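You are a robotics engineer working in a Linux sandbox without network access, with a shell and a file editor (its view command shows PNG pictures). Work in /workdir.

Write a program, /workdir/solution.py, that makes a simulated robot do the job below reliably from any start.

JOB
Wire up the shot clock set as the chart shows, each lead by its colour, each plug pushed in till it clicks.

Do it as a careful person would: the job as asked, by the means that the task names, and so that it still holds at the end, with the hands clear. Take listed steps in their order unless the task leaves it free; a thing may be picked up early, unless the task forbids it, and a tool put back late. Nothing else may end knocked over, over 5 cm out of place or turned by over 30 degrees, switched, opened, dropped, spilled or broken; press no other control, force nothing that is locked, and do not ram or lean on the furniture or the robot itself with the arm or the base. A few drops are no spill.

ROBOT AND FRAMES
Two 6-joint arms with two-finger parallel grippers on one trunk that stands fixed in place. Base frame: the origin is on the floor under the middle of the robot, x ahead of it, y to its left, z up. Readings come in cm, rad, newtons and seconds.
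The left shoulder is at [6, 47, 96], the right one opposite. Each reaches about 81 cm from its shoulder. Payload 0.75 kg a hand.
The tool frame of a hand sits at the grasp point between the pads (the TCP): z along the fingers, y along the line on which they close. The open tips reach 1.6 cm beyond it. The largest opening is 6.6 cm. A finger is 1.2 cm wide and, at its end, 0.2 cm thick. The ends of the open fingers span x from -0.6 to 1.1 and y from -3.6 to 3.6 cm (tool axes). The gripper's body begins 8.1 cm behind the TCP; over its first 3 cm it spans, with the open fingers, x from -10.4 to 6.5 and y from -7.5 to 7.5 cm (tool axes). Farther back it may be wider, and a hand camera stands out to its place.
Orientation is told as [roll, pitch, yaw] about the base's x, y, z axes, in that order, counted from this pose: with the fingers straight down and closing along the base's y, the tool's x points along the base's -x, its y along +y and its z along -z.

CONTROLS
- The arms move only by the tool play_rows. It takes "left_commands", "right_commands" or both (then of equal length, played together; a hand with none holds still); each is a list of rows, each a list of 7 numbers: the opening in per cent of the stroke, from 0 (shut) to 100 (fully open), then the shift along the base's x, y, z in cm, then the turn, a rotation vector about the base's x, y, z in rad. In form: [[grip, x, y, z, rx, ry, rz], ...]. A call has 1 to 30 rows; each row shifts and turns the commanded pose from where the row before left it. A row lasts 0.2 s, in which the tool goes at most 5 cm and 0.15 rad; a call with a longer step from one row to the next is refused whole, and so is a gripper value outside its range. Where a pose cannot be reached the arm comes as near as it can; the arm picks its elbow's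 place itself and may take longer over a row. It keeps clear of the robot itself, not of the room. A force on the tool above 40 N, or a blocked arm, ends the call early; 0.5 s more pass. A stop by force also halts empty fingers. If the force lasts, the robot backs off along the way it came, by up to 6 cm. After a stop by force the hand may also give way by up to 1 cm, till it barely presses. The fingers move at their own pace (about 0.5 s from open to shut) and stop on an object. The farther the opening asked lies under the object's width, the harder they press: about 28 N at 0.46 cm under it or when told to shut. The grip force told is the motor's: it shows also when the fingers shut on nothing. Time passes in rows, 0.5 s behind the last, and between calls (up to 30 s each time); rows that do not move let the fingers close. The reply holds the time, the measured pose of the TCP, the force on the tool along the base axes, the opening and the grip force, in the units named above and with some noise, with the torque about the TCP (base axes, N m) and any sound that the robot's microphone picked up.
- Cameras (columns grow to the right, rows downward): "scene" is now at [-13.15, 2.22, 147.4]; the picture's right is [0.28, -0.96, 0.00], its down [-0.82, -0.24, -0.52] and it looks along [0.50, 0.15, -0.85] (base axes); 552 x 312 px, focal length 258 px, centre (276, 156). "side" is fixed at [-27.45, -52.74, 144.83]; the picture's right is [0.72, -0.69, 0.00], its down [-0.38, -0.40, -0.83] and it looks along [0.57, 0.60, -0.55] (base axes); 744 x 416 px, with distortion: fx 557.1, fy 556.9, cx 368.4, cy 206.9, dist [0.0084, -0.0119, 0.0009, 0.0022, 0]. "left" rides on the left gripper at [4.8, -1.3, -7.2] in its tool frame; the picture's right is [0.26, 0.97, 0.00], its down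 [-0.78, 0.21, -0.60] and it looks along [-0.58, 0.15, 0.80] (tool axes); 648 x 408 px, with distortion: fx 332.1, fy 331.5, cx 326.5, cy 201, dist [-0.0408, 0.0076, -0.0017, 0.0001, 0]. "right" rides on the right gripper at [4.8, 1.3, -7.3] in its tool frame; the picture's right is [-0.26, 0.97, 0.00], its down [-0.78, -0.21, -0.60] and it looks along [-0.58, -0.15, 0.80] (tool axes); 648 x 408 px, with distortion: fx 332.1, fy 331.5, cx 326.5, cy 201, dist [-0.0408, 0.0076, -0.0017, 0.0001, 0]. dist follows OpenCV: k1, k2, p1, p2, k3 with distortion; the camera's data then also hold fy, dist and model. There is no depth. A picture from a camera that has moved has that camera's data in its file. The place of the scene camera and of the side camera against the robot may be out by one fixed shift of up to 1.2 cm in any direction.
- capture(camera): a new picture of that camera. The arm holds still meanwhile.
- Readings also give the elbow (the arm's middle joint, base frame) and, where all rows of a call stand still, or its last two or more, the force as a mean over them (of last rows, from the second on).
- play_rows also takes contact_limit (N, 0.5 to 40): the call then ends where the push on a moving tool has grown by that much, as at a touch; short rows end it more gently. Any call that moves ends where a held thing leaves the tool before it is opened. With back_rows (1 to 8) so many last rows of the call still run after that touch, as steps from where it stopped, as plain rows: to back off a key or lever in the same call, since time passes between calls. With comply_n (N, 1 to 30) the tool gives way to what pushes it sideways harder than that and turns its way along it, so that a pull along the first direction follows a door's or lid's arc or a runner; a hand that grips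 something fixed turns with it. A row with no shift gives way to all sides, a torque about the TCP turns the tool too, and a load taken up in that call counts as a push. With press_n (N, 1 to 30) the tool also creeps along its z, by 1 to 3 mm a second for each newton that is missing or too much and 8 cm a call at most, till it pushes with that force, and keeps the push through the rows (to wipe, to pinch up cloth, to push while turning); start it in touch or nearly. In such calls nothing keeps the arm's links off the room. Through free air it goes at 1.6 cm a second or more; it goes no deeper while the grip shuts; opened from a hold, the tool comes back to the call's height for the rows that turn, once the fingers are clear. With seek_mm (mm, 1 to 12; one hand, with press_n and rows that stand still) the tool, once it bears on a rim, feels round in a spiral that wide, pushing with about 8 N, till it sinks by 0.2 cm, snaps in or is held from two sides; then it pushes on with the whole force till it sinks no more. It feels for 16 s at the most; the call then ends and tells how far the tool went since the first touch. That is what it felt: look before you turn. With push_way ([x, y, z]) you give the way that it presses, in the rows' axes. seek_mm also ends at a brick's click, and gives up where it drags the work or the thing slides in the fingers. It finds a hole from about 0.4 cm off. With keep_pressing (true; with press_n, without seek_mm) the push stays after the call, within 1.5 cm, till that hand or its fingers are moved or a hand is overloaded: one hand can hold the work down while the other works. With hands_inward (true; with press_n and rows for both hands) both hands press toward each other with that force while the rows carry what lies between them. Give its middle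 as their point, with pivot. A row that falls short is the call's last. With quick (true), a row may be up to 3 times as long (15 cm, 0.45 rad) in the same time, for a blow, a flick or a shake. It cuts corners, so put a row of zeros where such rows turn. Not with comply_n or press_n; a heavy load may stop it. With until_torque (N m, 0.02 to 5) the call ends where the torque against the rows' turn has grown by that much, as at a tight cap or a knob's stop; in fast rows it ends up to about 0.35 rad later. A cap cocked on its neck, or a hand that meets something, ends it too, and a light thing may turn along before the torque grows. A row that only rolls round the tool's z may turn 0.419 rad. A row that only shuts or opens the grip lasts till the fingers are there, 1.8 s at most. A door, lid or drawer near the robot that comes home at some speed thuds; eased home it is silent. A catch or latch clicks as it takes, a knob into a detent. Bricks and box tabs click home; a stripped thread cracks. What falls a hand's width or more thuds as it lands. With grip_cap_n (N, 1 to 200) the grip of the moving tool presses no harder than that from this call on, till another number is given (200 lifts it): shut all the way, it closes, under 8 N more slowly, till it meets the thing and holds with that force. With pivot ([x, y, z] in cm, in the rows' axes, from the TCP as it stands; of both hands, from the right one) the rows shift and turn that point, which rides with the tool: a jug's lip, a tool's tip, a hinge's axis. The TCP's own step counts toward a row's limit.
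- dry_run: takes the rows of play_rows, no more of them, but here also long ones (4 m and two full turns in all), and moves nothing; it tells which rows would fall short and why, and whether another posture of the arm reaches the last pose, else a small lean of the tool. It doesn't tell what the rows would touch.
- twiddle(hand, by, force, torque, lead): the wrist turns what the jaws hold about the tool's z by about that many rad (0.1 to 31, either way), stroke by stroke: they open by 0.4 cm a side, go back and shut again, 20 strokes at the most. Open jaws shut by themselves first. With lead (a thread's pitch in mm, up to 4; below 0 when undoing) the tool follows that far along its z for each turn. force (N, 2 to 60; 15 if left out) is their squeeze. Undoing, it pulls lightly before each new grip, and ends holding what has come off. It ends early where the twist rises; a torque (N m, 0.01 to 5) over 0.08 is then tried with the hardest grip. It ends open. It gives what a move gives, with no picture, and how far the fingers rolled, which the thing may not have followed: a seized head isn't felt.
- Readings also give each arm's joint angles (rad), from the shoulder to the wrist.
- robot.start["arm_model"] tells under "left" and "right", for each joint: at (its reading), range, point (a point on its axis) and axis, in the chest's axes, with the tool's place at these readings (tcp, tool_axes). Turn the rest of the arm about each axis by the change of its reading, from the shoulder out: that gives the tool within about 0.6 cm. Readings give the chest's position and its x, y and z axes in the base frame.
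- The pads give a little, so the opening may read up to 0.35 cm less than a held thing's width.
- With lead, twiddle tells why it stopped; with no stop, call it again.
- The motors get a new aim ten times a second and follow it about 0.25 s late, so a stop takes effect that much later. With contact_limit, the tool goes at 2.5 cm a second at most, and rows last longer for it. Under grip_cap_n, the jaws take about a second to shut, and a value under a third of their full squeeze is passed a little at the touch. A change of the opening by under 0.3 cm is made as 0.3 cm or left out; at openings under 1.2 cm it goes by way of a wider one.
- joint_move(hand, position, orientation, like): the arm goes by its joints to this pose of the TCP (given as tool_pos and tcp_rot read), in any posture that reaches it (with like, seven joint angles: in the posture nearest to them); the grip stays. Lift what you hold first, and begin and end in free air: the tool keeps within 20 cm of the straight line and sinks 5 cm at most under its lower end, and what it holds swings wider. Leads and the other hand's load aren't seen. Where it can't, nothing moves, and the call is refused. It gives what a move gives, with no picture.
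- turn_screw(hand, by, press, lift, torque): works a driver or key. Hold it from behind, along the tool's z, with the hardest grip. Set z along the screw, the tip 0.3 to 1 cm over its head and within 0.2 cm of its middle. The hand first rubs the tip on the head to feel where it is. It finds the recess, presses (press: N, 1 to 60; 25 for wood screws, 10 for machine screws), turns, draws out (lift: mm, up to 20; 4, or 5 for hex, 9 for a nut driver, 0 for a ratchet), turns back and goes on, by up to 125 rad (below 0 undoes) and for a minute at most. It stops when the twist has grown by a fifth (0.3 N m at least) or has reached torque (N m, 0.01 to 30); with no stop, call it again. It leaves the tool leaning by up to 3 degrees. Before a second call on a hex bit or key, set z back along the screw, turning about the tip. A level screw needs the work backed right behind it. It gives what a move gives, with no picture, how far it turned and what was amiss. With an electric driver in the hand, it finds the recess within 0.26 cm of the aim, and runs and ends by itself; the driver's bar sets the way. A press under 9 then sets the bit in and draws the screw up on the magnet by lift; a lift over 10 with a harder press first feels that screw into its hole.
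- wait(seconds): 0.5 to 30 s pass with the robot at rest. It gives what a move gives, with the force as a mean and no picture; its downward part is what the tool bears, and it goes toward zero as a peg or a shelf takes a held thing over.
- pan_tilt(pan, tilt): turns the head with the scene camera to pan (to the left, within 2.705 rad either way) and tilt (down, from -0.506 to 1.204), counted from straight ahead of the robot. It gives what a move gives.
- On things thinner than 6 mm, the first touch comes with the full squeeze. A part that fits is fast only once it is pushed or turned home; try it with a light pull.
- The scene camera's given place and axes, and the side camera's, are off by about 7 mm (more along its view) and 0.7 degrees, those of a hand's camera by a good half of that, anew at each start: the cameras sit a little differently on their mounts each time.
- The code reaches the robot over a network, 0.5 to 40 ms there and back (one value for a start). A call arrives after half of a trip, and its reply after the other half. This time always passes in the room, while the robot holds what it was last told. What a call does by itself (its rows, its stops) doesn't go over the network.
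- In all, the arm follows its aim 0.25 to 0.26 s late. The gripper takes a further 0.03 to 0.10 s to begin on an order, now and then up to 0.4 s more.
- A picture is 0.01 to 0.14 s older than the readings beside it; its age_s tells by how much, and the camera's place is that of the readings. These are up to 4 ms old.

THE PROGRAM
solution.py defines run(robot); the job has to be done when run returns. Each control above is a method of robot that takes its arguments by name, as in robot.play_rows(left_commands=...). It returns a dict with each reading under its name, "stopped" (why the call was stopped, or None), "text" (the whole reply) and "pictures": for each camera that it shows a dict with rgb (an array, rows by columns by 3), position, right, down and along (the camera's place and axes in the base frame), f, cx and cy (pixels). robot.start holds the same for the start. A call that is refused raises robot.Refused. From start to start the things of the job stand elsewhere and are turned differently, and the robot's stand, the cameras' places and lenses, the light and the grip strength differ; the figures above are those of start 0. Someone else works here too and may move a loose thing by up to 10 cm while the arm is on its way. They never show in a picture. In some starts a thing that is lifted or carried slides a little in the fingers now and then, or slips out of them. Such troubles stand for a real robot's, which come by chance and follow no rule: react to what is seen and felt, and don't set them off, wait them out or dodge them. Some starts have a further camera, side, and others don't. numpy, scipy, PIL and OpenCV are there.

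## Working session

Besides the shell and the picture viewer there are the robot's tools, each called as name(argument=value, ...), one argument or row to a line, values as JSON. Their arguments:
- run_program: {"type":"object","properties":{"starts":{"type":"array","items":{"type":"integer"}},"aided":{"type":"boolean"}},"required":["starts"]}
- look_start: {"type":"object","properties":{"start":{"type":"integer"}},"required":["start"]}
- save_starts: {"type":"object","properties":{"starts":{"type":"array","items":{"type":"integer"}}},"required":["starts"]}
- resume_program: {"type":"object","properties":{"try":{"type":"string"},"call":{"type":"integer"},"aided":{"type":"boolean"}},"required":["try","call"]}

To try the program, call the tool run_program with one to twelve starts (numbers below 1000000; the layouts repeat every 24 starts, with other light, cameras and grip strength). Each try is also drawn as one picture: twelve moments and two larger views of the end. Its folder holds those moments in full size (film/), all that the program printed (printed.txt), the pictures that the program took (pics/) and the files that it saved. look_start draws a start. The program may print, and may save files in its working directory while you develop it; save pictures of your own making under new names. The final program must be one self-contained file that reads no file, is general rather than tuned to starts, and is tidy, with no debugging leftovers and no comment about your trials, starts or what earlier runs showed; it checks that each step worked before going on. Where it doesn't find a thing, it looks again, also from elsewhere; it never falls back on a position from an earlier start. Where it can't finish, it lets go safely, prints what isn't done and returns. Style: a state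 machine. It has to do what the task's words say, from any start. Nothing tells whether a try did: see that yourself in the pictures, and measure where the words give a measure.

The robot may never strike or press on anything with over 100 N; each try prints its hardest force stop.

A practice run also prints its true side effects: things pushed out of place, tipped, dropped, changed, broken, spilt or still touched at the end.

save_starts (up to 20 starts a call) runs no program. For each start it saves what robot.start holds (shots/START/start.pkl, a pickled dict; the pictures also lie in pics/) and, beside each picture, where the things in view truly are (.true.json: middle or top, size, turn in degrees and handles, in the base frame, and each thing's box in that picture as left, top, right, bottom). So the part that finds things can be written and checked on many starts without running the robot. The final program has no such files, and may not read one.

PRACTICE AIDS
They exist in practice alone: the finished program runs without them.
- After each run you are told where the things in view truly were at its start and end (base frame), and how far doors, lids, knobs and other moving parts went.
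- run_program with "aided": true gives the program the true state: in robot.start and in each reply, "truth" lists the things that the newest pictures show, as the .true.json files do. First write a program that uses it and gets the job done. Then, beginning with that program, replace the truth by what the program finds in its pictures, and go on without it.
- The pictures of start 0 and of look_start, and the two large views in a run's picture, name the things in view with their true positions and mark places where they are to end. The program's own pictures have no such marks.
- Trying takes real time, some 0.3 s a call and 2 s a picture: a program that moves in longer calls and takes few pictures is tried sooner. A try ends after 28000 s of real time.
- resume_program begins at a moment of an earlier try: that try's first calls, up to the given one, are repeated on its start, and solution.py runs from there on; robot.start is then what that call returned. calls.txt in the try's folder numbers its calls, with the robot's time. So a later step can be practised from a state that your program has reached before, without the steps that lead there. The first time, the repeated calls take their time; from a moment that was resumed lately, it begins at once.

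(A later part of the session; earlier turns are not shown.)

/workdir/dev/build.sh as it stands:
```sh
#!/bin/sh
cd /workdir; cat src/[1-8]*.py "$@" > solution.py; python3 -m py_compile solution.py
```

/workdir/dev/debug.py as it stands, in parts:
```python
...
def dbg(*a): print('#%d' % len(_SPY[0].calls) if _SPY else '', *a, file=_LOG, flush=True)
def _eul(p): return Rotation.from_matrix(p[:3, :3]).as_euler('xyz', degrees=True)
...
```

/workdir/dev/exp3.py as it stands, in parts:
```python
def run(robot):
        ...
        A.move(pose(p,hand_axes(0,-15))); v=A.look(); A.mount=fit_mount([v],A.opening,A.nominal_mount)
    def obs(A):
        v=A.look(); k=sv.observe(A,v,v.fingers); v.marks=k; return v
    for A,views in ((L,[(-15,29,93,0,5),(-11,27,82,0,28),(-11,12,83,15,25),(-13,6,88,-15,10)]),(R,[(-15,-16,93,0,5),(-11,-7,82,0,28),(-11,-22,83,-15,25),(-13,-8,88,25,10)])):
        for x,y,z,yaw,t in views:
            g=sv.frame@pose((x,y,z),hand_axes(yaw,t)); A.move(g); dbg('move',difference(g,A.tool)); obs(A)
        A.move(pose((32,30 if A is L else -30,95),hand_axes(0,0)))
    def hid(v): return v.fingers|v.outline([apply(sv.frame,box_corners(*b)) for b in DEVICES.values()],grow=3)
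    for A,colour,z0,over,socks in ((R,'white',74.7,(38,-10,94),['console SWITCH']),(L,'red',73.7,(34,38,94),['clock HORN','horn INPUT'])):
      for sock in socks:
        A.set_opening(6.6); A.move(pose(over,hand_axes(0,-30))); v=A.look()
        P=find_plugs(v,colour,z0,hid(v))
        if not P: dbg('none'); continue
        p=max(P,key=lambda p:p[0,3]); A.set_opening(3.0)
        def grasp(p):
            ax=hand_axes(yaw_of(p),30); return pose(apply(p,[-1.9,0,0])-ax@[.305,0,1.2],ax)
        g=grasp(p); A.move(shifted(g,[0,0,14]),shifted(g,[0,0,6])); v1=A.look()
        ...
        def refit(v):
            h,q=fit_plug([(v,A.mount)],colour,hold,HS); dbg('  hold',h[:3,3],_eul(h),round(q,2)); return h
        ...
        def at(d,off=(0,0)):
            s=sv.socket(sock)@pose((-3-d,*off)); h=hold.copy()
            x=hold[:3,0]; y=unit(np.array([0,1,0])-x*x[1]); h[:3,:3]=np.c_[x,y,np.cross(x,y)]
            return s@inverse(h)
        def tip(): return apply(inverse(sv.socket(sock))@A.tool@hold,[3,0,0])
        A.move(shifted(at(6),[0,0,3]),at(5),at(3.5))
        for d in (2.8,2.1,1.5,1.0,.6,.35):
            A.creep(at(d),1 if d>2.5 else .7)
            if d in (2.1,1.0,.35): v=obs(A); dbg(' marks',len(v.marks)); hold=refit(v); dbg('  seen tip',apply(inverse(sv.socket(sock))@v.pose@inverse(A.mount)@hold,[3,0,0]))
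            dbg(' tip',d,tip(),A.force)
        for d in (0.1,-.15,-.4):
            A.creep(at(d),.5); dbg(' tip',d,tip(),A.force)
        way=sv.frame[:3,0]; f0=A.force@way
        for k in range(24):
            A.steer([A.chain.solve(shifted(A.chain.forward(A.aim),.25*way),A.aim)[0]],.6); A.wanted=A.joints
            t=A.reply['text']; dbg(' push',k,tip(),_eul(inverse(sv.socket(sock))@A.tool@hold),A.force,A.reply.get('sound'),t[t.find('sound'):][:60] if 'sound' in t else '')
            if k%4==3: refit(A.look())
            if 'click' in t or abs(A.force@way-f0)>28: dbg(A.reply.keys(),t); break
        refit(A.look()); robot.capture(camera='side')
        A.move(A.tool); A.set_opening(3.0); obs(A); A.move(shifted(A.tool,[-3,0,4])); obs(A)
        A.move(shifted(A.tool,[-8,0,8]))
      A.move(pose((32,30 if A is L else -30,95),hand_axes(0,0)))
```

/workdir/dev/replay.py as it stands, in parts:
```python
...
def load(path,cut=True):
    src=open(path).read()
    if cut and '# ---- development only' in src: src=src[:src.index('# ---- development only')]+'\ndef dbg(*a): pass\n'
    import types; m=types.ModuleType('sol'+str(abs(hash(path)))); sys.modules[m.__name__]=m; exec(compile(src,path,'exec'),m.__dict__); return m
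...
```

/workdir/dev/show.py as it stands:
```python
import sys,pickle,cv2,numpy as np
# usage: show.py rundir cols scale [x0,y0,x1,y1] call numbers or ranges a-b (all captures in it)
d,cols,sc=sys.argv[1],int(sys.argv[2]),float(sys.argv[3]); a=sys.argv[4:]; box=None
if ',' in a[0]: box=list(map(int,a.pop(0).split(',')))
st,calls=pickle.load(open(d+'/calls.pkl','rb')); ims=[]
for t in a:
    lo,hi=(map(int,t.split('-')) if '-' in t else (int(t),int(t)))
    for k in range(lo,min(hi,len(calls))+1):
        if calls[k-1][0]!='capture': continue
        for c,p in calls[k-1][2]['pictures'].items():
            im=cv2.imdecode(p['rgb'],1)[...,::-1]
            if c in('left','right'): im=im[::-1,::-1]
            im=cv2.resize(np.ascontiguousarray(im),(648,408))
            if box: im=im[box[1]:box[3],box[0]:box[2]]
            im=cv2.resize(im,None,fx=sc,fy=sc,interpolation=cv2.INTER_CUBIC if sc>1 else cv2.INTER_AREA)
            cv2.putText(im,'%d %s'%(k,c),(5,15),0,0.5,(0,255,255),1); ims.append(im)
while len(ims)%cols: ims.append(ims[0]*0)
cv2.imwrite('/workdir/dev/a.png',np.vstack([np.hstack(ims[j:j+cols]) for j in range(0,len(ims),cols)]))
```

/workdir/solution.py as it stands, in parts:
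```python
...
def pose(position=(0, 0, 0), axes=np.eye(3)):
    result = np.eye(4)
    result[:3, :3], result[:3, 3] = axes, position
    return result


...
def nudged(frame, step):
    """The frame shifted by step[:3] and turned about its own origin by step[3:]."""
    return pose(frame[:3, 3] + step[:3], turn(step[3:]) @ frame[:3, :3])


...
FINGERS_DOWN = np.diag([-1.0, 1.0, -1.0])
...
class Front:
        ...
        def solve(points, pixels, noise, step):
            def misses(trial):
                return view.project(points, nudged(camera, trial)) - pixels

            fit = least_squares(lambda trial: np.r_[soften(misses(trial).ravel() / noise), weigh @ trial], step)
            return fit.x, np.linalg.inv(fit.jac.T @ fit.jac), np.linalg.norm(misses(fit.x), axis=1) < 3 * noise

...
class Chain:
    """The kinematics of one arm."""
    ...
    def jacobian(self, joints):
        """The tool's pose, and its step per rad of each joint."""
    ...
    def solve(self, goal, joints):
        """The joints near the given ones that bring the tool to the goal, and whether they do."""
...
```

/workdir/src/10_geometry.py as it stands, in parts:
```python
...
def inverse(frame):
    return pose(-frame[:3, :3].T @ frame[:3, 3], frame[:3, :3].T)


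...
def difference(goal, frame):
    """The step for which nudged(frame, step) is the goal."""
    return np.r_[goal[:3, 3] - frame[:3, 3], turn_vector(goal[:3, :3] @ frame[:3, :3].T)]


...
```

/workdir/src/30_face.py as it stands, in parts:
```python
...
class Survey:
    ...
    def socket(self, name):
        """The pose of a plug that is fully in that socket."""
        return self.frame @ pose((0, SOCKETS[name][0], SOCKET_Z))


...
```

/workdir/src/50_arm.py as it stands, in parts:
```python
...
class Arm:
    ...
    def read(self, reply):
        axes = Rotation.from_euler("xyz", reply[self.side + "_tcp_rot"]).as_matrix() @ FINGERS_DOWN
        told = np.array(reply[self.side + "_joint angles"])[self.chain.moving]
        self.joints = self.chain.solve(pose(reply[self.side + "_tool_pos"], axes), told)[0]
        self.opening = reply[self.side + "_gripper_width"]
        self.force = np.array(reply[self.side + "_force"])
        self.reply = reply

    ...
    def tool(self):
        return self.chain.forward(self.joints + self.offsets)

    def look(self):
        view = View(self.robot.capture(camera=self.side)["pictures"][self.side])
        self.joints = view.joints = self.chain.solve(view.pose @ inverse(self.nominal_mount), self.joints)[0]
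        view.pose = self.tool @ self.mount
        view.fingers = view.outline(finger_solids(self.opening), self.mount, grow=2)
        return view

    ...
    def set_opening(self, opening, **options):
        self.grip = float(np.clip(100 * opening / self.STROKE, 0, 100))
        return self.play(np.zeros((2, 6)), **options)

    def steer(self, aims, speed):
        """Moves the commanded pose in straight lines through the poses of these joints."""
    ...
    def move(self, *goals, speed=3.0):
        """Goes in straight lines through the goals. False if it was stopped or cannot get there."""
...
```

View /workdir/runs/008_start3/film.png

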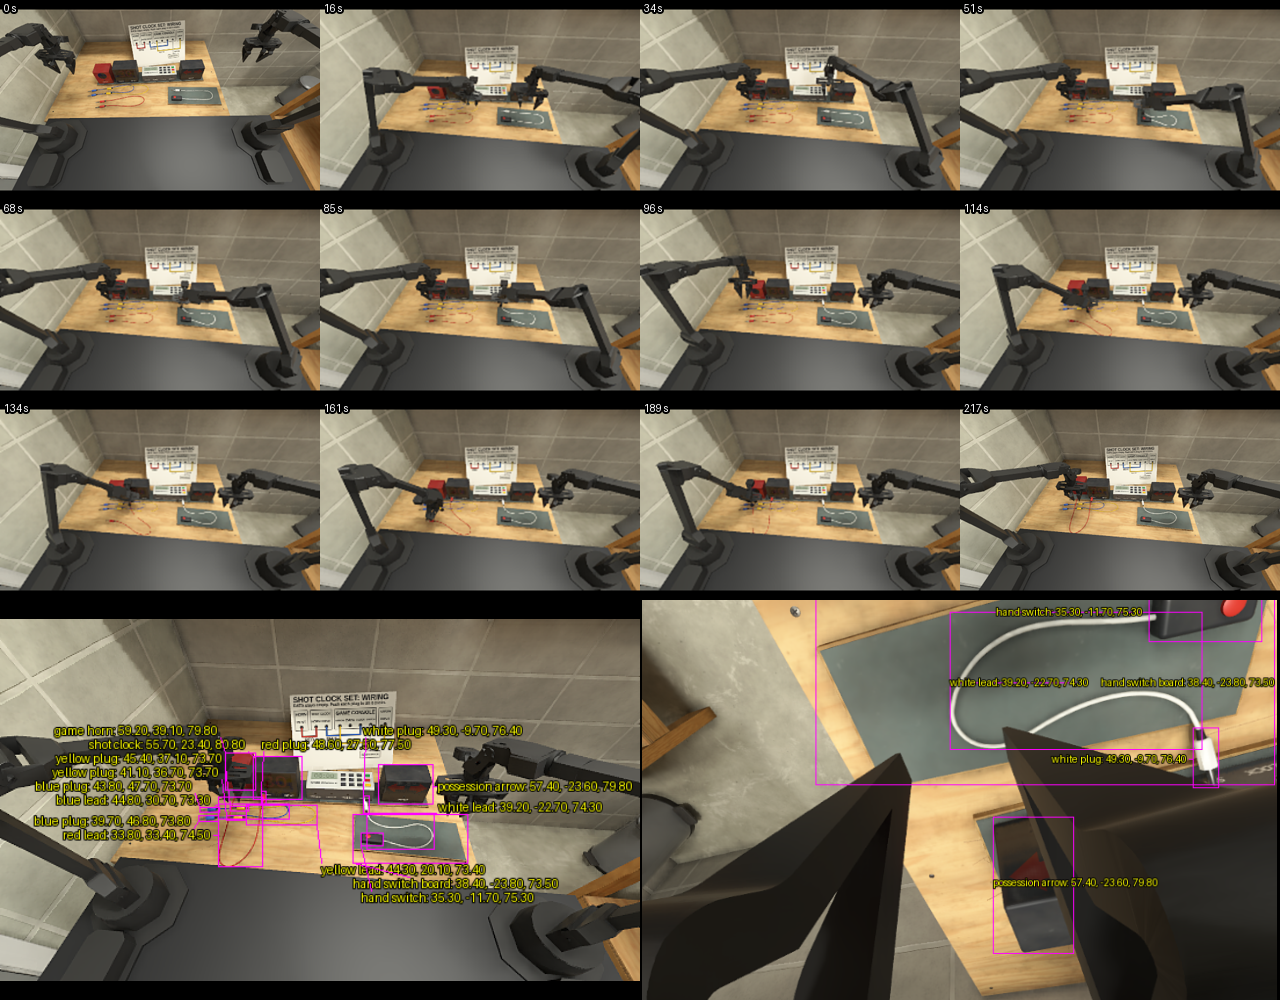

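```bash
cd /workdir && python3 dev/show.py runs/008_start3 6 2 240,140,400,330 122 130 135 156 160 162 190 198 203 208 224 230 53 61 66 87 91 93; cat > dev/truth.py <<'E'
import sys,pickle
st,calls=pickle.load(open(sys.argv[1]+'/calls.pkl','rb')); last={}
for i,(n,k,r) in enumerate([('start',{},st)]+calls):
    T=r.get('truth') or []
    out=[]
    for t in T:
        if 'lead' in t['name']: continue
        key=(tuple(t['centre']),t.get('tilt'),t.get('yaw') if 'plug' not in t['name'] else 0)
        if key not in last.setdefault(t['name'],[])[-2:] : out.append('%s %s y%s t%s'%(t['name'],t['centre'],t.get('yaw'),t.get('tilt'))); last[t['name']].append(key)
    if out: print(i,'; '.join(out))
E
python3 dev/truth.py runs/008_start3 | cut -c1-330
```

```text
0 blue plug [39.7, 46.8, 73.8] y13.0 t90; blue plug [43.8, 47.7, 73.7] y2.0 t90; red plug [30.3, 38.8, 73.7] y21.0 t90; red plug [34.2, 39.6, 73.7] y24.0 t90; yellow plug [41.1, 36.7, 73.7] y35.0 t90; yellow plug [45.4, 37.1, 73.7] y6.0 t90; white plug [42.3, -11.9, 74.8] y-2.0 t90; game horn [54.5, 39.3, 79.8] y-88.0 t0; shot c
1 hand switch [35.3, -11.7, 75.3] y-92.0 t0
13 shot clock set board [56.2, 6.4, 73.5] y-88.0 t0; game console [56.4, -0.1, 77.3] y-88.0 t0
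40 white plug [42.4, -11.9, 74.8] y-2.0 t90
42 white plug [42.3, -12.1, 80.4] y-2.0 t90
44 white plug [45.0, -9.8, 77.5] y-87.0 t92
45 white plug [45.9, -9.4, 77.4] y-87.0 t92
46 white plug [46.4, -9.5, 77.5] y-87.0 t91
48 white plug [47.1, -9.4, 77.5] y-88.0 t91
49 white plug [47.6, -9.7, 77.5] y-88.0 t91
51 white plug [48.0, -9.5, 77.5] y-88.0 t91
52 white plug [48.3, -9.3, 77.5] y-87.0 t91
54 white plug [48.6, -9.5, 77.5] y-88.0 t91
55 white plug [48.7, -9.4, 77.5] y-87.0 t91
56 white plug [48.7, -9.3, 77.5] y-88.0 t90
57 white plug [48.7, -9.3, 77.5] y-89.0 t91
59 white plug [48.7, -9.2, 77.3] y-90.0 t95
60 white plug [48.7, -9.2, 77.2] y-90.0 t96; possession arrow [57.2, -23.6, 79.8] y-88.0 t0
62 white plug [48.8, -9.2, 77.2] y-90.0 t97
63 white plug [49.4, -9.3, 77.3] y-90.0 t97; game console [56.5, -0.1, 77.3] y-87.0 t0
68 shot clock set board [56.3, 6.4, 73.5] y-88.0 t0
69 white plug [49.4, -9.2, 77.3] y-90.0 t97
72 white plug [49.4, -9.2, 77.3] y-90.0 t96
74 game console [56.5, 0.0, 77.3] y-87.0 t0
77 possession arrow [57.2, -23.5, 79.8] y-88.0 t0
78 white plug [49.5, -9.2, 77.3] y-90.0 t96; game console [56.6, 0.0, 77.3] y-87.0 t0
82 possession arrow [57.3, -23.5, 79.8] y-88.0 t0; shot clock set board [56.3, 6.5, 73.5] y-88.0 t0
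83 white plug [49.5, -9.1, 77.3] y-91.0 t96
90 white plug [49.4, -9.8, 76.7] y-82.0 t108
94 shot clock [55.3, 23.4, 80.8] y-88.0 t0
95 game horn [54.6, 39.4, 79.8] y-88.0 t0
111 red plug [34.1, 39.6, 79.5] y155.0 t91
112 red plug [30.3, 38.8, 73.7] y12.0 t90
113 red plug [30.5, 38.6, 73.7] y2.0 t90; red plug [43.6, 27.5, 77.5] y40.0 t92
114 red plug [44.3, 27.4, 77.4] y45.0 t92
115 red plug [30.5, 38.6, 73.7] y-178.0 t90; red plug [44.9, 27.4, 77.4] y50.0 t91
117 red plug [45.6, 27.5, 77.5] y64.0 t91
118 red plug [30.5, 38.6, 73.7] y-178.0 t90; red plug [46.1, 27.6, 77.5] y52.0 t91
120 red plug [46.5, 27.5, 77.5] y54.0 t91
121 red plug [30.5, 38.6, 73.7] y-178.0 t90; red plug [46.7, 27.5, 77.4] y56.0 t91
123 red plug [46.9, 27.3, 77.4] y75.0 t90
124 red plug [30.5, 38.6, 73.7] y-178.0 t90; red plug [47.2, 27.6, 77.5] y80.0 t90
125 red plug [47.3, 27.5, 77.5] y76.0 t90
126 red plug [30.5, 38.6, 73.7] y-178.0 t90; red plug [47.3, 27.5, 77.5] y35.0 t91
127 red plug [47.3, 27.5, 77.4] y12.0 t92
128 red plug [30.5, 38.6, 73.7] y-178.0 t90; red plug [48.0, 27.6, 77.5] y2.0 t94
129 red plug [48.1, 27.6, 77.5] y1.0 t94; game horn [54.7, 39.4, 79.8] y-88.0 t0
130 red plug [30.5, 38.6, 73.7] y-178.0 t90
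131 red plug [48.2, 27.6, 77.5] y0.0 t94
134 shot clock [55.4, 23.4, 80.8] y-88.0 t0; shot clock set board [56.4, 6.5, 73.5] y-88.0 t0
138 shot clock set board [56.4, 6.4, 73.5] y-88.0 t0
142 white plug [49.5, -9.8, 76.7] y-80.0 t108
143 red plug [48.3, 27.6, 77.5] y3.0 t94
144 red plug [30.5, 38.6, 73.7] y-178.0 t90
147 game horn [54.8, 39.4, 79.8] y-88.0 t0
149 red plug [48.3, 27.5, 77.5] y5.0 t94; shot clock [55.5, 23.4, 80.8] y-88.0 t0
151 white plug [49.5, -9.9, 76.7] y-80.0 t108
158 red plug [48.4, 27.5, 77.5] y7.0 t94
159 red plug [30.5, 38.6, 73.7] y-178.0 t90
163 possession arrow [57.4, -23.6, 79.8] y-88.0 t0
179 red plug [30.6, 38.4, 79.8] y-126.0 t90; red plug [48.4, 27.5, 77.5] y7.0 t94
181 red plug [43.1, 38.9, 77.5] y29.0 t91
182 red plug [43.9, 39.0, 77.3] y56.0 t91; red plug [48.4, 27.5, 77.5] y7.0 t94
183 red plug [44.6, 39.1, 77.3] y47.0 t91
185 red plug [45.3, 39.1, 77.3] y28.0 t91; red plug [48.4, 27.5, 77.5] y7.0 t94
186 red plug [45.8, 39.0, 77.4] y37.0 t91
188 red plug [46.2, 39.0, 77.5] y43.0 t91; red plug [48.4, 27.5, 77.5] y7.0 t94
189 red plug [46.6, 39.0, 77.5] y24.0 t91
191 red plug [46.4, 39.2, 77.3] y140.0 t89; red plug [48.4, 27.5, 77.5] y6.0 t94
192 red plug [46.7, 39.1, 77.3] y146.0 t89
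193 red plug [46.8, 39.0, 77.3] y114.0 t90; red plug [48.4, 27.5, 77.5] y6.0 t94
194 red plug [46.8, 39.0, 77.2] y105.0 t90
195 red plug [46.9, 38.9, 77.1] y104.0 t90; red plug [48.4, 27.5, 77.5] y5.0 t94
196 red plug [46.9, 38.9, 77.0] y123.0 t90
197 red plug [46.9, 38.9, 76.9] y16.0 t91; red plug [48.4, 27.5, 77.5] y5.0 t94; game horn [54.9, 39.4, 79.8] y-88.0 t0
199 red plug [46.9, 38.9, 76.8] y1.0 t93
200 red plug [46.9, 38.9, 76.6] y-2.0 t95; red plug [48.4, 27.5, 77.5] y4.0 t94
201 red plug [47.9, 38.8, 77.0] y-2.0 t97; game horn [55.9, 39.4, 79.8] y-87.0 t0; shot clock [55.6, 23.4, 80.8] y-88.0 t0
202 red plug [48.0, 38.8, 77.0] y-1.0 t97; red plug [48.4, 27.5, 77.5] y4.0 t94
204 red plug [48.6, 39.0, 77.3] y-2.0 t97
206 red plug [48.6, 38.9, 77.3] y-2.0 t97; red plug [48.4, 27.5, 77.5] y3.0 t94
209 red plug [49.2, 38.9, 77.3] y-1.0 t97; game horn [56.5, 39.3, 79.8] y-87.0 t0
210 red plug [48.5, 27.5, 77.5] y3.0 t94
211 red plug [49.6, 38.9, 77.3] y0.0 t97; game horn [56.9, 39.3, 79.8] y-87.0 t0
212 red plug [49.6, 38.9, 77.2] y0.0 t97; red plug [48.5, 27.5, 77.5] y2.0 t94
214 red plug [50.2, 38.9, 77.3] y1.0 t97; game horn [57.5, 39.2, 79.8] y-87.0 t0
215 red plug [50.3, 38.9, 77.3] y1.0 t97; red plug [48.5, 27.5, 77.5] y1.0 t94; white plug [49.4, -9.8, 76.4] y-83.0 t111
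216 red plug [50.3, 38.9, 77.2] y1.0 t98
217 red plug [50.7, 38.8, 77.3] y1.0 t97; red plug [48.5, 27.5, 77.5] y0.0 t94; game horn [58.0, 39.2, 79.8] y-87.0 t0; shot clock [55.7, 23.4, 80.8] y-88.0 t0
219 red plug [51.0, 38.8, 77.3] y1.0 t97; white plug [49.4, -9.8, 76.4] y-83.0 t110; game horn [58.3, 39.2, 79.8] y-87.0 t0
220 red plug [51.3, 38.8, 77.2] y1.0 t97; red plug [48.5, 27.5, 77.5] y0.0 t94; game horn [58.6, 39.2, 79.8] y-87.0 t0
221 red plug [51.3, 38.8, 77.2] y1.0 t98; white plug [49.3, -9.8, 76.4] y-83.0 t110
222 red plug [51.9, 38.8, 77.2] y1.0 t98; red plug [48.6, 27.5, 77.5] y-2.0 t94; game horn [59.1, 39.1, 79.8] y-88.0 t0
224 red plug [51.9, 38.8, 77.2] y1.0 t97; game horn [59.2, 39.1, 79.8] y-88.0 t0
226 red plug [51.9, 38.8, 77.3] y1.0 t97; red plug [48.6, 27.5, 77.5] y-3.0 t94; white plug [49.3, -9.7, 76.4] y-83.0 t110
```

View /workdir/dev/a.png

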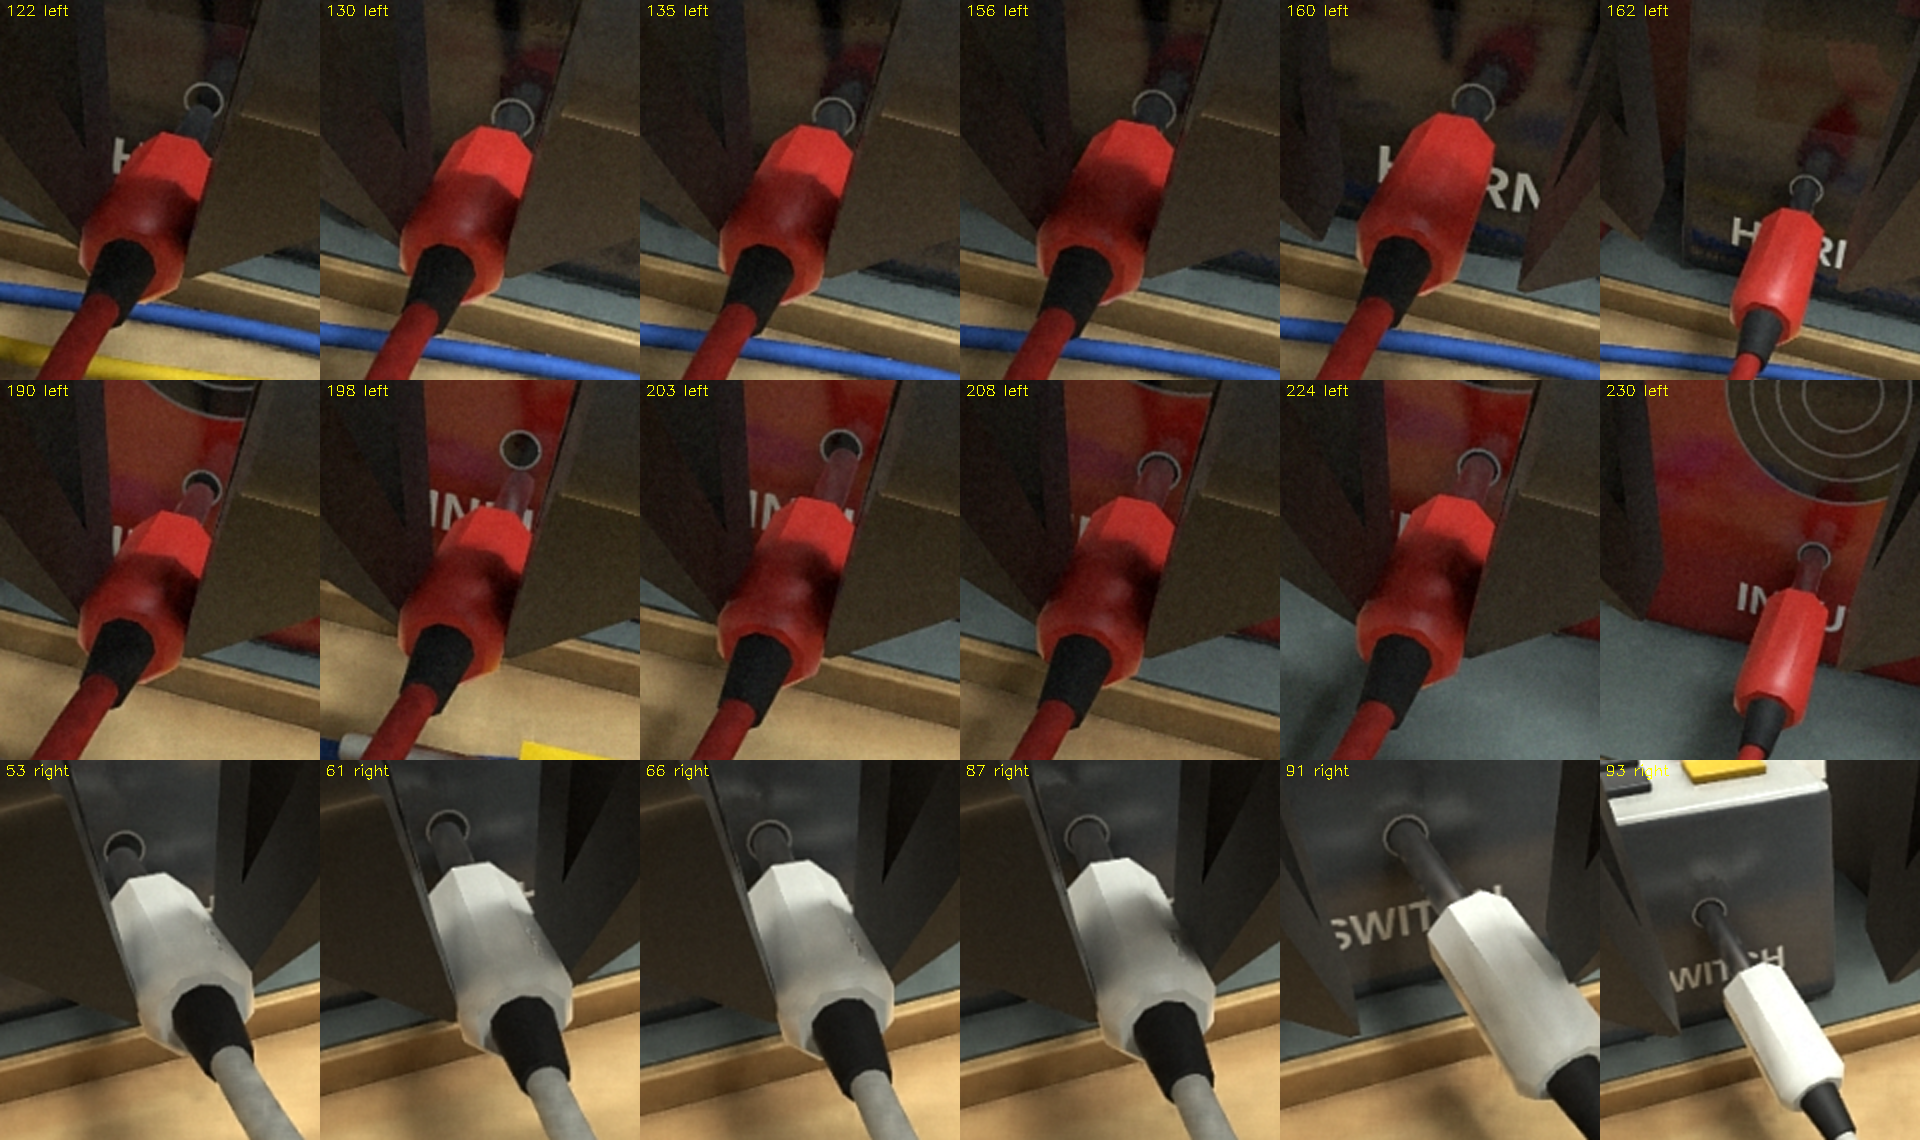

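```bash
cd /workdir/dev && cat > j2.py <<'E'
from replay import *
S=load('/workdir/solution.py'); globals().update({k:v for k,v in S.__dict__.items() if k[0]!='_'})
def series(d,side):
    st,calls=pickle.load(open(d+'/calls.pkl','rb'))
    ch=Chain(st['arm_model'][side],np.array(st['chest position']))
    def P(r): return pose(r[side+'_tool_pos'],Rotation.from_euler('xyz',r[side+'_tcp_rot']).as_matrix()@FINGERS_DOWN)
    cmd=P(st); q=ch.solve(cmd,np.array(st[side+'_joint angles'])[ch.moving])[0]; qc=q.copy(); out={}
    for i,(n,k,r) in enumerate(calls):
        if n=='play_rows' and side+'_commands' in k:
            for row in k[side+'_commands']: cmd=nudged(cmd,np.array(row[1:]))
            if r['stopped']: cmd=P(r)
            q=ch.solve(P(r),np.array(r[side+'_joint angles'])[ch.moving])[0]; qc=ch.solve(cmd,q)[0]
            out[i+1]=(qc-q,ch.jacobian(q)[1],np.array(r[side+'_force']),np.array(r[side+'_torque']),q)
    return out
if __name__=='__main__':
  for side,rng in (('right',[54,55,56,57,58,59,60,62,63,64,65]),('left',[123,124,125,126,127,128,129,131,132,133,191,192,193,194,195,196,197,199,200,201,202,204,205,206,207])):
    o=series('../runs/008_start3',side)
    for k in rng:
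        lag,J,F,T,q=o[k]; print(k,'lag',np.degrees(lag),'JtF',J[:3].T@F/100,'JtT',J[3:].T@T,'F',F,'T',T)
    print(np.degrees(q)); print(J)
E
python3 j2.py
```

```text
54 lag [-0.14  0.28 -1.55  1.97  0.36 -1.86] JtF [-1.01  0.25  3.17  0.33  1.95  0.  ] JtT [ 0.01  0.02  0.02 -0.07  0.04 -0.04] F [-7.3 -9.1  3.2] T [-0.07 -0.05  0.01]
55 lag [-0.22  0.29 -1.7   2.17  0.71 -2.03] JtF [-0.78  0.04  3.08  0.35  1.91  0.  ] JtT [ 0.15 -0.14 -0.14 -0.1  -0.18 -0.08] F [-7.7 -8.9  3.6] T [ 0.1  -0.1   0.15]
56 lag [-0.46  0.38 -1.69  1.62  0.29 -1.98] JtF [-0.45  0.06  4.51  0.62  2.73  0.  ] JtT [ 0.12 -0.31 -0.31 -0.09 -0.29  0.  ] F [-12.3 -12.3   5.3] T [ 0.22 -0.22  0.12]
57 lag [-0.68  0.43 -1.83  1.41  0.1  -2.18] JtF [-0.42  0.14  5.16  0.72  3.11  0.  ] JtT [ 0.04 -0.36 -0.36 -0.1  -0.28  0.07] F [-14.1 -13.9   5.9] T [ 0.22 -0.3   0.04]
58 lag [-0.9   0.48 -2.03  1.45 -0.02 -2.65] JtF [-0.37 -0.76  4.94  0.68  3.24  0.  ] JtT [-0.06 -0.3  -0.3  -0.04 -0.18  0.13] F [-15.  -14.6   7.9] T [ 0.17 -0.27 -0.06]
59 lag [-1.09  0.19 -1.95  1.14 -0.31 -2.9 ] JtF [0.19 0.73 6.48 1.05 3.68 0.  ] JtT [-0.05 -0.28 -0.28 -0.05 -0.16  0.12] F [-17.9 -15.9   6.2] T [ 0.15 -0.25 -0.05]
60 lag [-1.28  0.23 -2.17  1.09 -0.37 -3.34] JtF [0.73 1.66 7.89 1.38 4.21 0.  ] JtT [-0.08 -0.28 -0.28 -0.01 -0.16  0.15] F [-21.3 -17.7   5.7] T [ 0.17 -0.23 -0.08]
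62 lag [-1.44  0.42 -2.63  1.16 -0.26 -3.52] JtF [0.36 1.4  7.5  1.24 4.12 0.  ] JtT [-0.12 -0.25 -0.25  0.02 -0.12  0.18] F [-20.1 -17.5   5.9] T [ 0.15 -0.21 -0.12]
63 lag [-1.07  0.37 -2.45  1.35 -0.06 -2.7 ] JtF [0.05 0.82 6.69 1.04 3.86 0.  ] JtT [ 0.04 -0.08 -0.08  0.11 -0.14  0.05] F [-18.5 -16.5   6.3] T [0.17 0.08 0.04]
64 lag [-1.29  0.47 -2.58  1.2  -0.46 -2.92] JtF [0.34 0.05 7.47 1.19 4.56 0.  ] JtT [ 0.02 -0.19 -0.19  0.02 -0.18  0.07] F [-22.5 -19.4   9.2] T [ 0.17 -0.09  0.02]
65 lag [-1.49  0.56 -2.68  1.06 -0.86 -3.03] JtF [ 0.46 -0.39  8.49  1.36  5.36  0.  ] JtT [-0.05 -0.13 -0.13  0.   -0.07  0.08] F [-26.5 -22.7  11.6] T [ 0.08 -0.11 -0.05]
[ 49.5   44.38  81.18 -34.9   40.5   70.75]
[[-37.62 -11.46 -22.69 -10.89  -4.95   0.  ]
 [ 41.9  -13.42 -26.56   3.62 -19.17  -0.01]
 [  0.   -55.82 -30.58  -6.04  -2.6    0.  ]
 [  0.    -0.76  -0.76   0.53  -0.84   0.48]
 [  0.     0.65   0.65   0.62   0.28  -0.01]
 [  1.     0.     0.    -0.58  -0.47  -0.88]]
123 lag [-0.63 -0.37 -0.8   3.55 -0.34 -4.2 ] JtF [-0.37  0.39  3.41  0.36  0.99  0.  ] JtT [ 0.17 -0.11 -0.11 -0.05 -0.25 -0.05] F [-8.4  5.3  3.1] T [-0.19  0.   -0.17]
124 lag [-0.43 -0.3  -0.86  3.17 -0.21 -3.58] JtF [-0.53 -0.18  2.34  0.22  0.87  0.  ] JtT [-0.02 -0.06 -0.06  0.08 -0.1   0.08] F [-6.2  4.5  3.5] T [-0.13  0.02  0.02]
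125 lag [-0.59 -0.13 -1.07  3.04 -0.14 -3.77] JtF [-0.27 -0.13  3.86  0.4   1.17  0.  ] JtT [ 0.11 -0.15 -0.15 -0.05 -0.18 -0.03] F [-10.7   6.1   5.2] T [-0.14 -0.09 -0.11]
126 lag [-0.87 -0.16 -1.22  2.75 -0.35 -3.96] JtF [ 0.17 -0.54  4.91  0.55  1.39  0.  ] JtT [ 0.03 -0.22 -0.22 -0.01 -0.14  0.04] F [-14.9   7.1   7.8] T [-0.14 -0.17 -0.03]
127 lag [-1.04 -0.11 -1.51  2.84 -0.34 -4.17] JtF [ 0.48 -0.55  5.26  0.61  1.39  0.  ] JtT [ 0.02 -0.2  -0.2   0.   -0.13  0.05] F [-16.3   7.    8.3] T [-0.14 -0.15 -0.02]
128 lag [-0.59 -0.41 -0.91  2.74 -0.3  -2.98] JtF [-0.02 -0.42  2.51  0.27  0.8   0.  ] JtT [-0.17  0.17  0.17  0.06  0.27  0.04] F [-7.8  3.9  4.4] T [0.21 0.07 0.17]
129 lag [-0.67 -0.31 -1.1   3.11 -0.29 -3.72] JtF [-0.23  0.12  3.89  0.4   1.21  0.  ] JtT [-0.03  0.06  0.06 -0.07  0.17 -0.06] F [-10.6   5.8   4.5] T [ 0.18 -0.04  0.03]
131 lag [-0.85 -0.13 -1.44  3.4  -0.3  -4.25] JtF [ 0.12 -0.65  5.57  0.6   1.7   0.  ] JtT [ 0.08 -0.15 -0.15  0.   -0.2   0.02] F [-17.1   8.1   8.9] T [-0.18 -0.06 -0.08]
132 lag [-1.05  0.03 -1.65  2.83 -0.52 -3.91] JtF [ 0.74 -1.57  6.73  0.77  2.03  0.  ] JtT [ 0.04 -0.03 -0.03  0.03 -0.11  0.02] F [-22.7   9.3  13.1] T [-0.11  0.03 -0.04]
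133 lag [-1.26  0.2  -1.96  2.87 -0.65 -4.18] JtF [ 0.22 -2.78  7.76  0.84  2.76  0.  ] JtT [ 0.03 -0.03 -0.03  0.03 -0.09  0.02] F [-27.   12.7  18. ] T [-0.09  0.02 -0.03]
191 lag [ 0.27  0.78 -0.61 -1.    0.87  1.09] JtF [ 0.16 -0.15  2.21  0.11  0.03  0.  ] JtT [-0.05 -0.   -0.   -0.04  0.19 -0.04] F [-6.9  1.   3.5] T [ 0.18 -0.05  0.05]
192 lag [ 0.21  0.69 -0.46 -3.04  0.83  2.96] JtF [-0.05 -0.01  2.75  0.13  0.22  0.  ] JtT [ 0.02  0.03  0.03 -0.05  0.05 -0.05] F [-8.1  1.8  3.7] T [ 0.07  0.01 -0.02]
193 lag [-0.07  0.49 -0.88  2.67  0.76 -3.88] JtF [ 0.89 -0.69  3.48  0.17 -0.29 -0.  ] JtT [-0.39 -0.01 -0.01  0.29  0.28  0.29] F [-12.1   0.2   7. ] T [ 0.1  -0.04  0.39]
194 lag [-0.13  0.68 -1.27  2.69  0.85 -3.08] JtF [ 0.6   0.06  5.05  0.25 -0.08  0.  ] JtT [-0.15 -0.06 -0.06 -0.    0.32  0.  ] F [-15.2   1.6   6.6] T [ 0.26 -0.13  0.15]
195 lag [-0.29  0.59 -1.34  0.9   0.78 -1.25] JtF [ 0.76 -0.29  5.59  0.28  0.04  0.  ] JtT [-0.18 -0.02 -0.02  0.01  0.35  0.02] F [-17.5   1.7   8.5] T [ 0.29 -0.1   0.18]
196 lag [-0.29  0.74 -1.6  -0.79  0.91  0.5 ] JtF [ 1.28 -0.53  6.56  0.32  0.03 -0.  ] JtT [-0.21 -0.02 -0.02  0.02  0.4   0.03] F [-21.1   1.1  10.6] T [ 0.33 -0.11  0.21]
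197 lag [-0.41  0.56 -1.87  0.61  0.91 -1.06] JtF [ 1.26 -0.22  7.34  0.36  0.12 -0.  ] JtT [-0.21  0.05  0.05  0.05  0.35  0.05] F [-22.8   1.5  10.7] T [ 0.28 -0.02  0.21]
199 lag [-0.53  0.48 -2.   -0.37  0.92 -0.28] JtF [ 1.14 -0.1   8.19  0.39  0.43  0.  ] JtT [-0.14  0.01  0.01  0.05  0.21  0.05] F [-25.    2.3  11.5] T [ 0.16 -0.03  0.14]
200 lag [-0.53  0.33 -2.16 -0.51  1.01 -0.21] JtF [0.99 0.42 8.74 0.41 0.67 0.  ] JtT [-0.08  0.01  0.01  0.06  0.06  0.06] F [-25.6   2.8  10.6] T [0.03 0.   0.08]
201 lag [-0.34  0.21 -1.09 -1.39  0.98  1.31] JtF [0.57 0.38 4.61 0.22 0.42 0.  ] JtT [ 0.05 -0.06 -0.06 -0.05 -0.03 -0.04] F [-13.4   1.3   4.9] T [ 0.   -0.06 -0.05]
202 lag [-0.46  0.27 -1.26 -2.96  0.84  2.53] JtF [ 0.93 -0.65  5.71  0.27  0.65 -0.  ] JtT [ 0.07 -0.14 -0.14 -0.01 -0.16 -0.  ] F [-18.7   1.5   9.7] T [-0.13 -0.11 -0.07]
204 lag [-0.06  0.42 -0.87 -3.41  0.87  3.32] JtF [-0.04  0.04  3.93  0.17  0.78  0.  ] JtT [ 0.07 -0.06 -0.06 -0.04 -0.09 -0.03] F [-11.7   2.4   5. ] T [-0.06 -0.05 -0.07]
205 lag [-0.18  0.65 -1.37 -1.44  0.94  1.08] JtF [ 0.3  -0.61  5.05  0.23  0.9   0.  ] JtT [ 0.11 -0.12 -0.12 -0.04 -0.19 -0.03] F [-16.4   2.5   8.5] T [-0.14 -0.09 -0.11]
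206 lag [-0.35  0.85 -1.71 -1.21  0.73  0.58] JtF [ 0.33 -1.68  6.26  0.29  1.27  0.  ] JtT [ 0.04 -0.11 -0.11  0.02 -0.15  0.03] F [-22.    3.5  13.5] T [-0.13 -0.08 -0.04]
207 lag [-0.48  1.02 -1.85 -3.6   0.52  2.87] JtF [ 0.44 -1.56  7.57  0.35  1.71  0.  ] JtT [ 0.01 -0.03 -0.03  0.05 -0.11  0.05] F [-25.8   4.   14.8] T [-0.12  0.   -0.01]
[ 14.17  21.79 126.92 -59.44   7.36  79.71]
[[ -8.01 -17.05 -41.92  -2.14  -5.46   0.  ]
 [-40.72   4.31  10.59  -0.79  18.98   0.01]
 [ -0.   -41.44 -24.78  -1.14  -3.05   0.  ]
 [  0.     0.24   0.24  -0.5    0.84  -0.47]
 [  0.     0.97   0.97   0.13   0.31   0.01]
 [ -1.     0.    -0.     0.85   0.45   0.88]]
```

```bash
cd /workdir/dev && cat > j3.py <<'E'
from j2 import *
for d,side in (('007_start3','left'),('008_start3','left'),('008_start3','right'),('006_start3','left'),('006_start3','right')):
    o=series('../runs/'+d,side); ks=sorted(o); X=[];Y=[]
    for a,b in zip(ks,ks[1:]):
        if np.abs(o[a][4]-o[b][4])[[0,1,2,4]].max()<0.05 and abs(o[b][4][4])>0.15:
            J=o[b][1]; X.append(o[b][0]-o[a][0]); Y.append(J[:3].T@(o[b][2]-o[a][2])/100+J[3:].T@(o[b][3]-o[a][3]))
    X=np.array(X);Y=np.array(Y)
    print(d,side,len(X),'K',(X*Y).sum(0)/(X*X).sum(0),'Kinv-reg',(Y*Y).sum(0)/(X*Y).sum(0),'corr',np.array([np.corrcoef(X[:,j],Y[:,j])[0,1] for j in range(6)]))
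    print(np.linalg.lstsq(X,Y,rcond=None)[0].T.round(0))
st,_=pickle.load(open('../runs/008_start3/calls.pkl','rb')); print(st['arm_model']['left'])
E
python3 j3.py
```

```text
007_start3 left 261 K [   9.56  -59.84 -139.08   -4.66  -37.79   -4.09] Kinv-reg [ 6214.04 -2276.67 -2902.45  -222.83  -563.03   -42.55] corr [ 0.04 -0.16 -0.22 -0.14 -0.26 -0.31]
[[ -24.   26.   44.   -9.   41.   -3.]
 [ -42. -143. -157.  -26.  -32.   23.]
 [ -77. -157. -317.  -24. -137.   66.]
 [ -17.  -23.  -29.   -8.  -11.    2.]
 [  14.  -26. -104.    3.  -70.   21.]
 [   3.    2.   13.   -0.    3.   -5.]]
008_start3 left 61 K [  -0.22  -23.85 -270.48    4.41 -108.46    0.47] Kinv-reg [-19832.48  -1082.03   -316.18     95.37   -574.95     34.84] corr [-0.01 -0.15 -0.93  0.21 -0.43  0.12]
[[ -27.   53.   58.  -10.  -10.  -19.]
 [  26. -103.  -84.    7.   51.   31.]
 [ -10.  -87. -324.  -26.  -96.   19.]
 [   2.   -5.  -24.   -8.  -13.   -5.]
 [  33.  -34. -142.    5.  -56.   22.]
 [  10.   -0.   -1.   -2.   -5.   -2.]]
008_start3 right 43 K [   3.75   94.39 -260.46  -19.99 -199.68   -2.55] Kinv-reg [1902.21  425.44 -332.64 -360.85 -536.9   -15.34] corr [ 0.04  0.47 -0.89 -0.24 -0.61 -0.41]
[[ -15.  -14.   22.   30.  -70.   13.]
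 [  65.  -15.  -96.  -27.    5.   10.]
 [-170.  247. -109.   73. -106.   85.]
 [ -11.   14.    3.  -34.    0.  -31.]
 [-109.  185.  -51.   42.  -65.   50.]
 [  10.    4.    3.   -7.    2.  -11.]]
006_start3 left 47 K [ -84.37  -57.65 -295.44    0.14   34.25   -2.27] Kinv-reg [ -680.5   -158.14  -330.58 11308.45  4359.55   -49.45] corr [-0.36 -0.6  -0.95  0.01  0.09 -0.22]
[[ -61.   -9.   25.  -13.   27.   -4.]
 [ -27. -117. -110.   -4.   72.   37.]
 [ -17.   34. -276.   42.   17.  103.]
 [  -2.    4.  -18.   -7.  -16.   -6.]
 [  -5.   40. -114.   33.   21.   65.]
 [  -8.    1.    1.   -8.   -2.   -9.]]
006_start3 right 25 K [-108.3   -40.47 -382.64    0.19  187.88   -0.5 ] Kinv-reg [-2352.97  -259.04  -459.32  8267.7   1114.96  -238.66] corr [-0.21 -0.39 -0.91  0.01  0.41 -0.07]
[[  -6.  -26.   39.   16.   10.   -1.]
 [ 113. -110. -160.  178.  -52.  166.]
 [ 276.   24. -290.  318.  -50.  266.]
 [ -24.   -4.  -27.  -27.    6.  -19.]
 [ 187.   63. -146.  190.  -70.  151.]
 [  -7.    0.    1.  -12.    2.  -10.]]
{'at': [0.03281, -0.20717, 0.0, 1.94499, -0.0007, 1.41948, 0.03107], 'range': [[-3.05433, 3.05433], [-1.81514, 1.22173], [0.0, 0.0], [0.03491, 3.10669], [-3.05433, 3.05433], [-1.8326, 2.19911], [-3.05433, 3.05433]], 'point': [[6.0, 47.0, -4.81], [6.0, 47.0, 0.0], [6.0, 47.0, 0.0], [5.66, 47.01, 30.58], [25.37, 46.37, 27.26], [35.22, 46.04, 25.6], [35.06, 46.06, 15.12]], 'axis': [[0.0, 0.0, -1.0], [0.0328, 0.9995, 0.0], [0.0, 0.0, 0.0], [0.0328, 0.9995, 0.0], [-0.9856, 0.0323, 0.1663], [0.0329, 0.9995, 0.0007], [0.0157, -0.0013, 0.9999]], 'slides': [False, False, False, False, False, False, False], 'tcp': [34.92, 46.07, 5.62], 'tool_axes': [[-0.9999, 0.0009, 0.0149], [0.001, 1.0, 0.0012], [-0.0149, 0.0013, -0.9999]]}
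```

```bash
cd /workdir && python3 - <<'E'
s=open('dev/exp3.py').read()
a=s.index("        for d in (0.1,-.15,-.4):"); b=s.index("        refit(A.look()); robot.capture(camera='side')")
s=s[:a]+'''        K=np.array([58,265,260,70,180,60.])*100
        way=sv.frame[:3,0]; F0=A.force.copy(); lag=A.aim-A.wanted+.5*(A.wanted-A.joints); f=0
        for k in range(40):
            t0=tip(); goal=at(-t0[0]-.25); q=A.chain.solve(goal,A.joints+A.offsets)[0]; J=A.chain.jacobian(q)[1]
            ok=A.steer([q-A.offsets+lag+J[:3].T@way*f/K],.6); t1=tip()
            e=difference(goal,A.tool); e[:3]-=way*(e[:3]@way)
            if t1[0]>.45: e[:2]=0
            lag=lag+.6*np.linalg.solve(J.T@np.diag([1,1,1,400,400,400.])@J+.5*np.eye(6),J.T@(e*[1,1,1,400,400,400]))
            t=A.reply['text']; dbg(' push',k,'f',f,t1,_eul(inverse(sv.socket(sock))@A.tool@hold),A.force-F0,A.reply.get('sound') or '')
            if 'click' in t or not ok: dbg(A.reply.keys(),t); break
            f=f+2 if t1[0]-t0[0]<.1 else max(0,f-(2 if t1[0]-t0[0]>.3 else 0))
            if f>(8 if t1[0]<.45 else 22): break
            if k%4==3: hold=refit(A.look())
'''+s[b:]
s=s.replace("A.move(A.tool); A.set_opening(3.0)","A.steer([A.joints+A.bias],3); A.set_opening(3.0)")
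s=s.replace("['clock HORN','horn INPUT']","['clock HORN','clock INPUT']")
open('dev/exp4.py','w').write(s)
E
dev/build.sh dev/exp4.py dev/debug.py
```

```text
(no output)
```

run_program(
  starts=[3],
  aided=true,
)

```text
start 3: the program ran to its end; ended at 258 s after 283 calls; force stops 0; side effects: none; picture: runs/009_start3/film.png
truly, at the start (base frame, cm): blue lead middle [44.8, 30.7, 73.3]; blue plug middle [39.7, 46.8, 73.8], turned 13.0 degrees; blue plug middle [43.8, 47.7, 73.7], turned 2.0 degrees; red lead middle [34.4, 22.5, 73.4]; red plug middle [30.3, 38.8, 73.7], turned 21.0 degrees; red plug middle [34.2, 39.6, 73.7], turned 24.0 degrees; yellow lead middle [44.3, 20.1, 73.4]; yellow plug middle [41.1, 36.7, 73.7], turned 35.0 degrees; yellow plug middle [45.4, 37.1, 73.7], turned 6.0 degrees; white lead middle [38.3, -26.7, 74.3]; white plug middle [42.3, -11.9, 74.8], turned -2.0 degrees; game horn middle [54.5, 39.3, 79.8], turned -88.0 degrees; shot clock middle [55.2, 23.4, 80.8], turned -88.0 degrees; possession arrow middle [57.1, -23.6, 79.8], turned -88.0 degrees; hand switch board middle [38.4, -23.8, 73.5], turned -92.0 degrees
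truly, at the end (base frame, cm): blue lead middle [44.8, 30.7, 73.3]; blue plug middle [39.7, 46.8, 73.8], turned 13.0 degrees; blue plug middle [43.8, 47.7, 73.7], turned 2.0 degrees; red lead middle [40.0, 18.7, 74.9]; red plug middle [54.4, 18.7, 77.6], turned -19.0 degrees; red plug middle [54.4, 27.6, 77.6], turned 1.0 degrees; yellow lead middle [44.3, 20.1, 73.4]; yellow plug middle [41.1, 36.7, 73.7], turned 35.0 degrees; yellow plug middle [45.4, 37.1, 73.7], turned 6.0 degrees; white lead middle [42.9, -21.9, 75.0]; white plug middle [56.7, -9.5, 77.6], turned -83.0 degrees; hand switch board middle [38.4, -23.8, 73.5], turned -92.0 degrees; hand switch middle [35.3, -11.7, 75.3], turned -92.0 degrees; game horn middle [55.0, 39.4, 79.8], turned -88.0 degrees; possession arrow middle [57.5, -23.6, 79.8], turned -88.0 degrees; shot clock middle [60.8, 23.6, 80.8], turned -85.0 degrees
```

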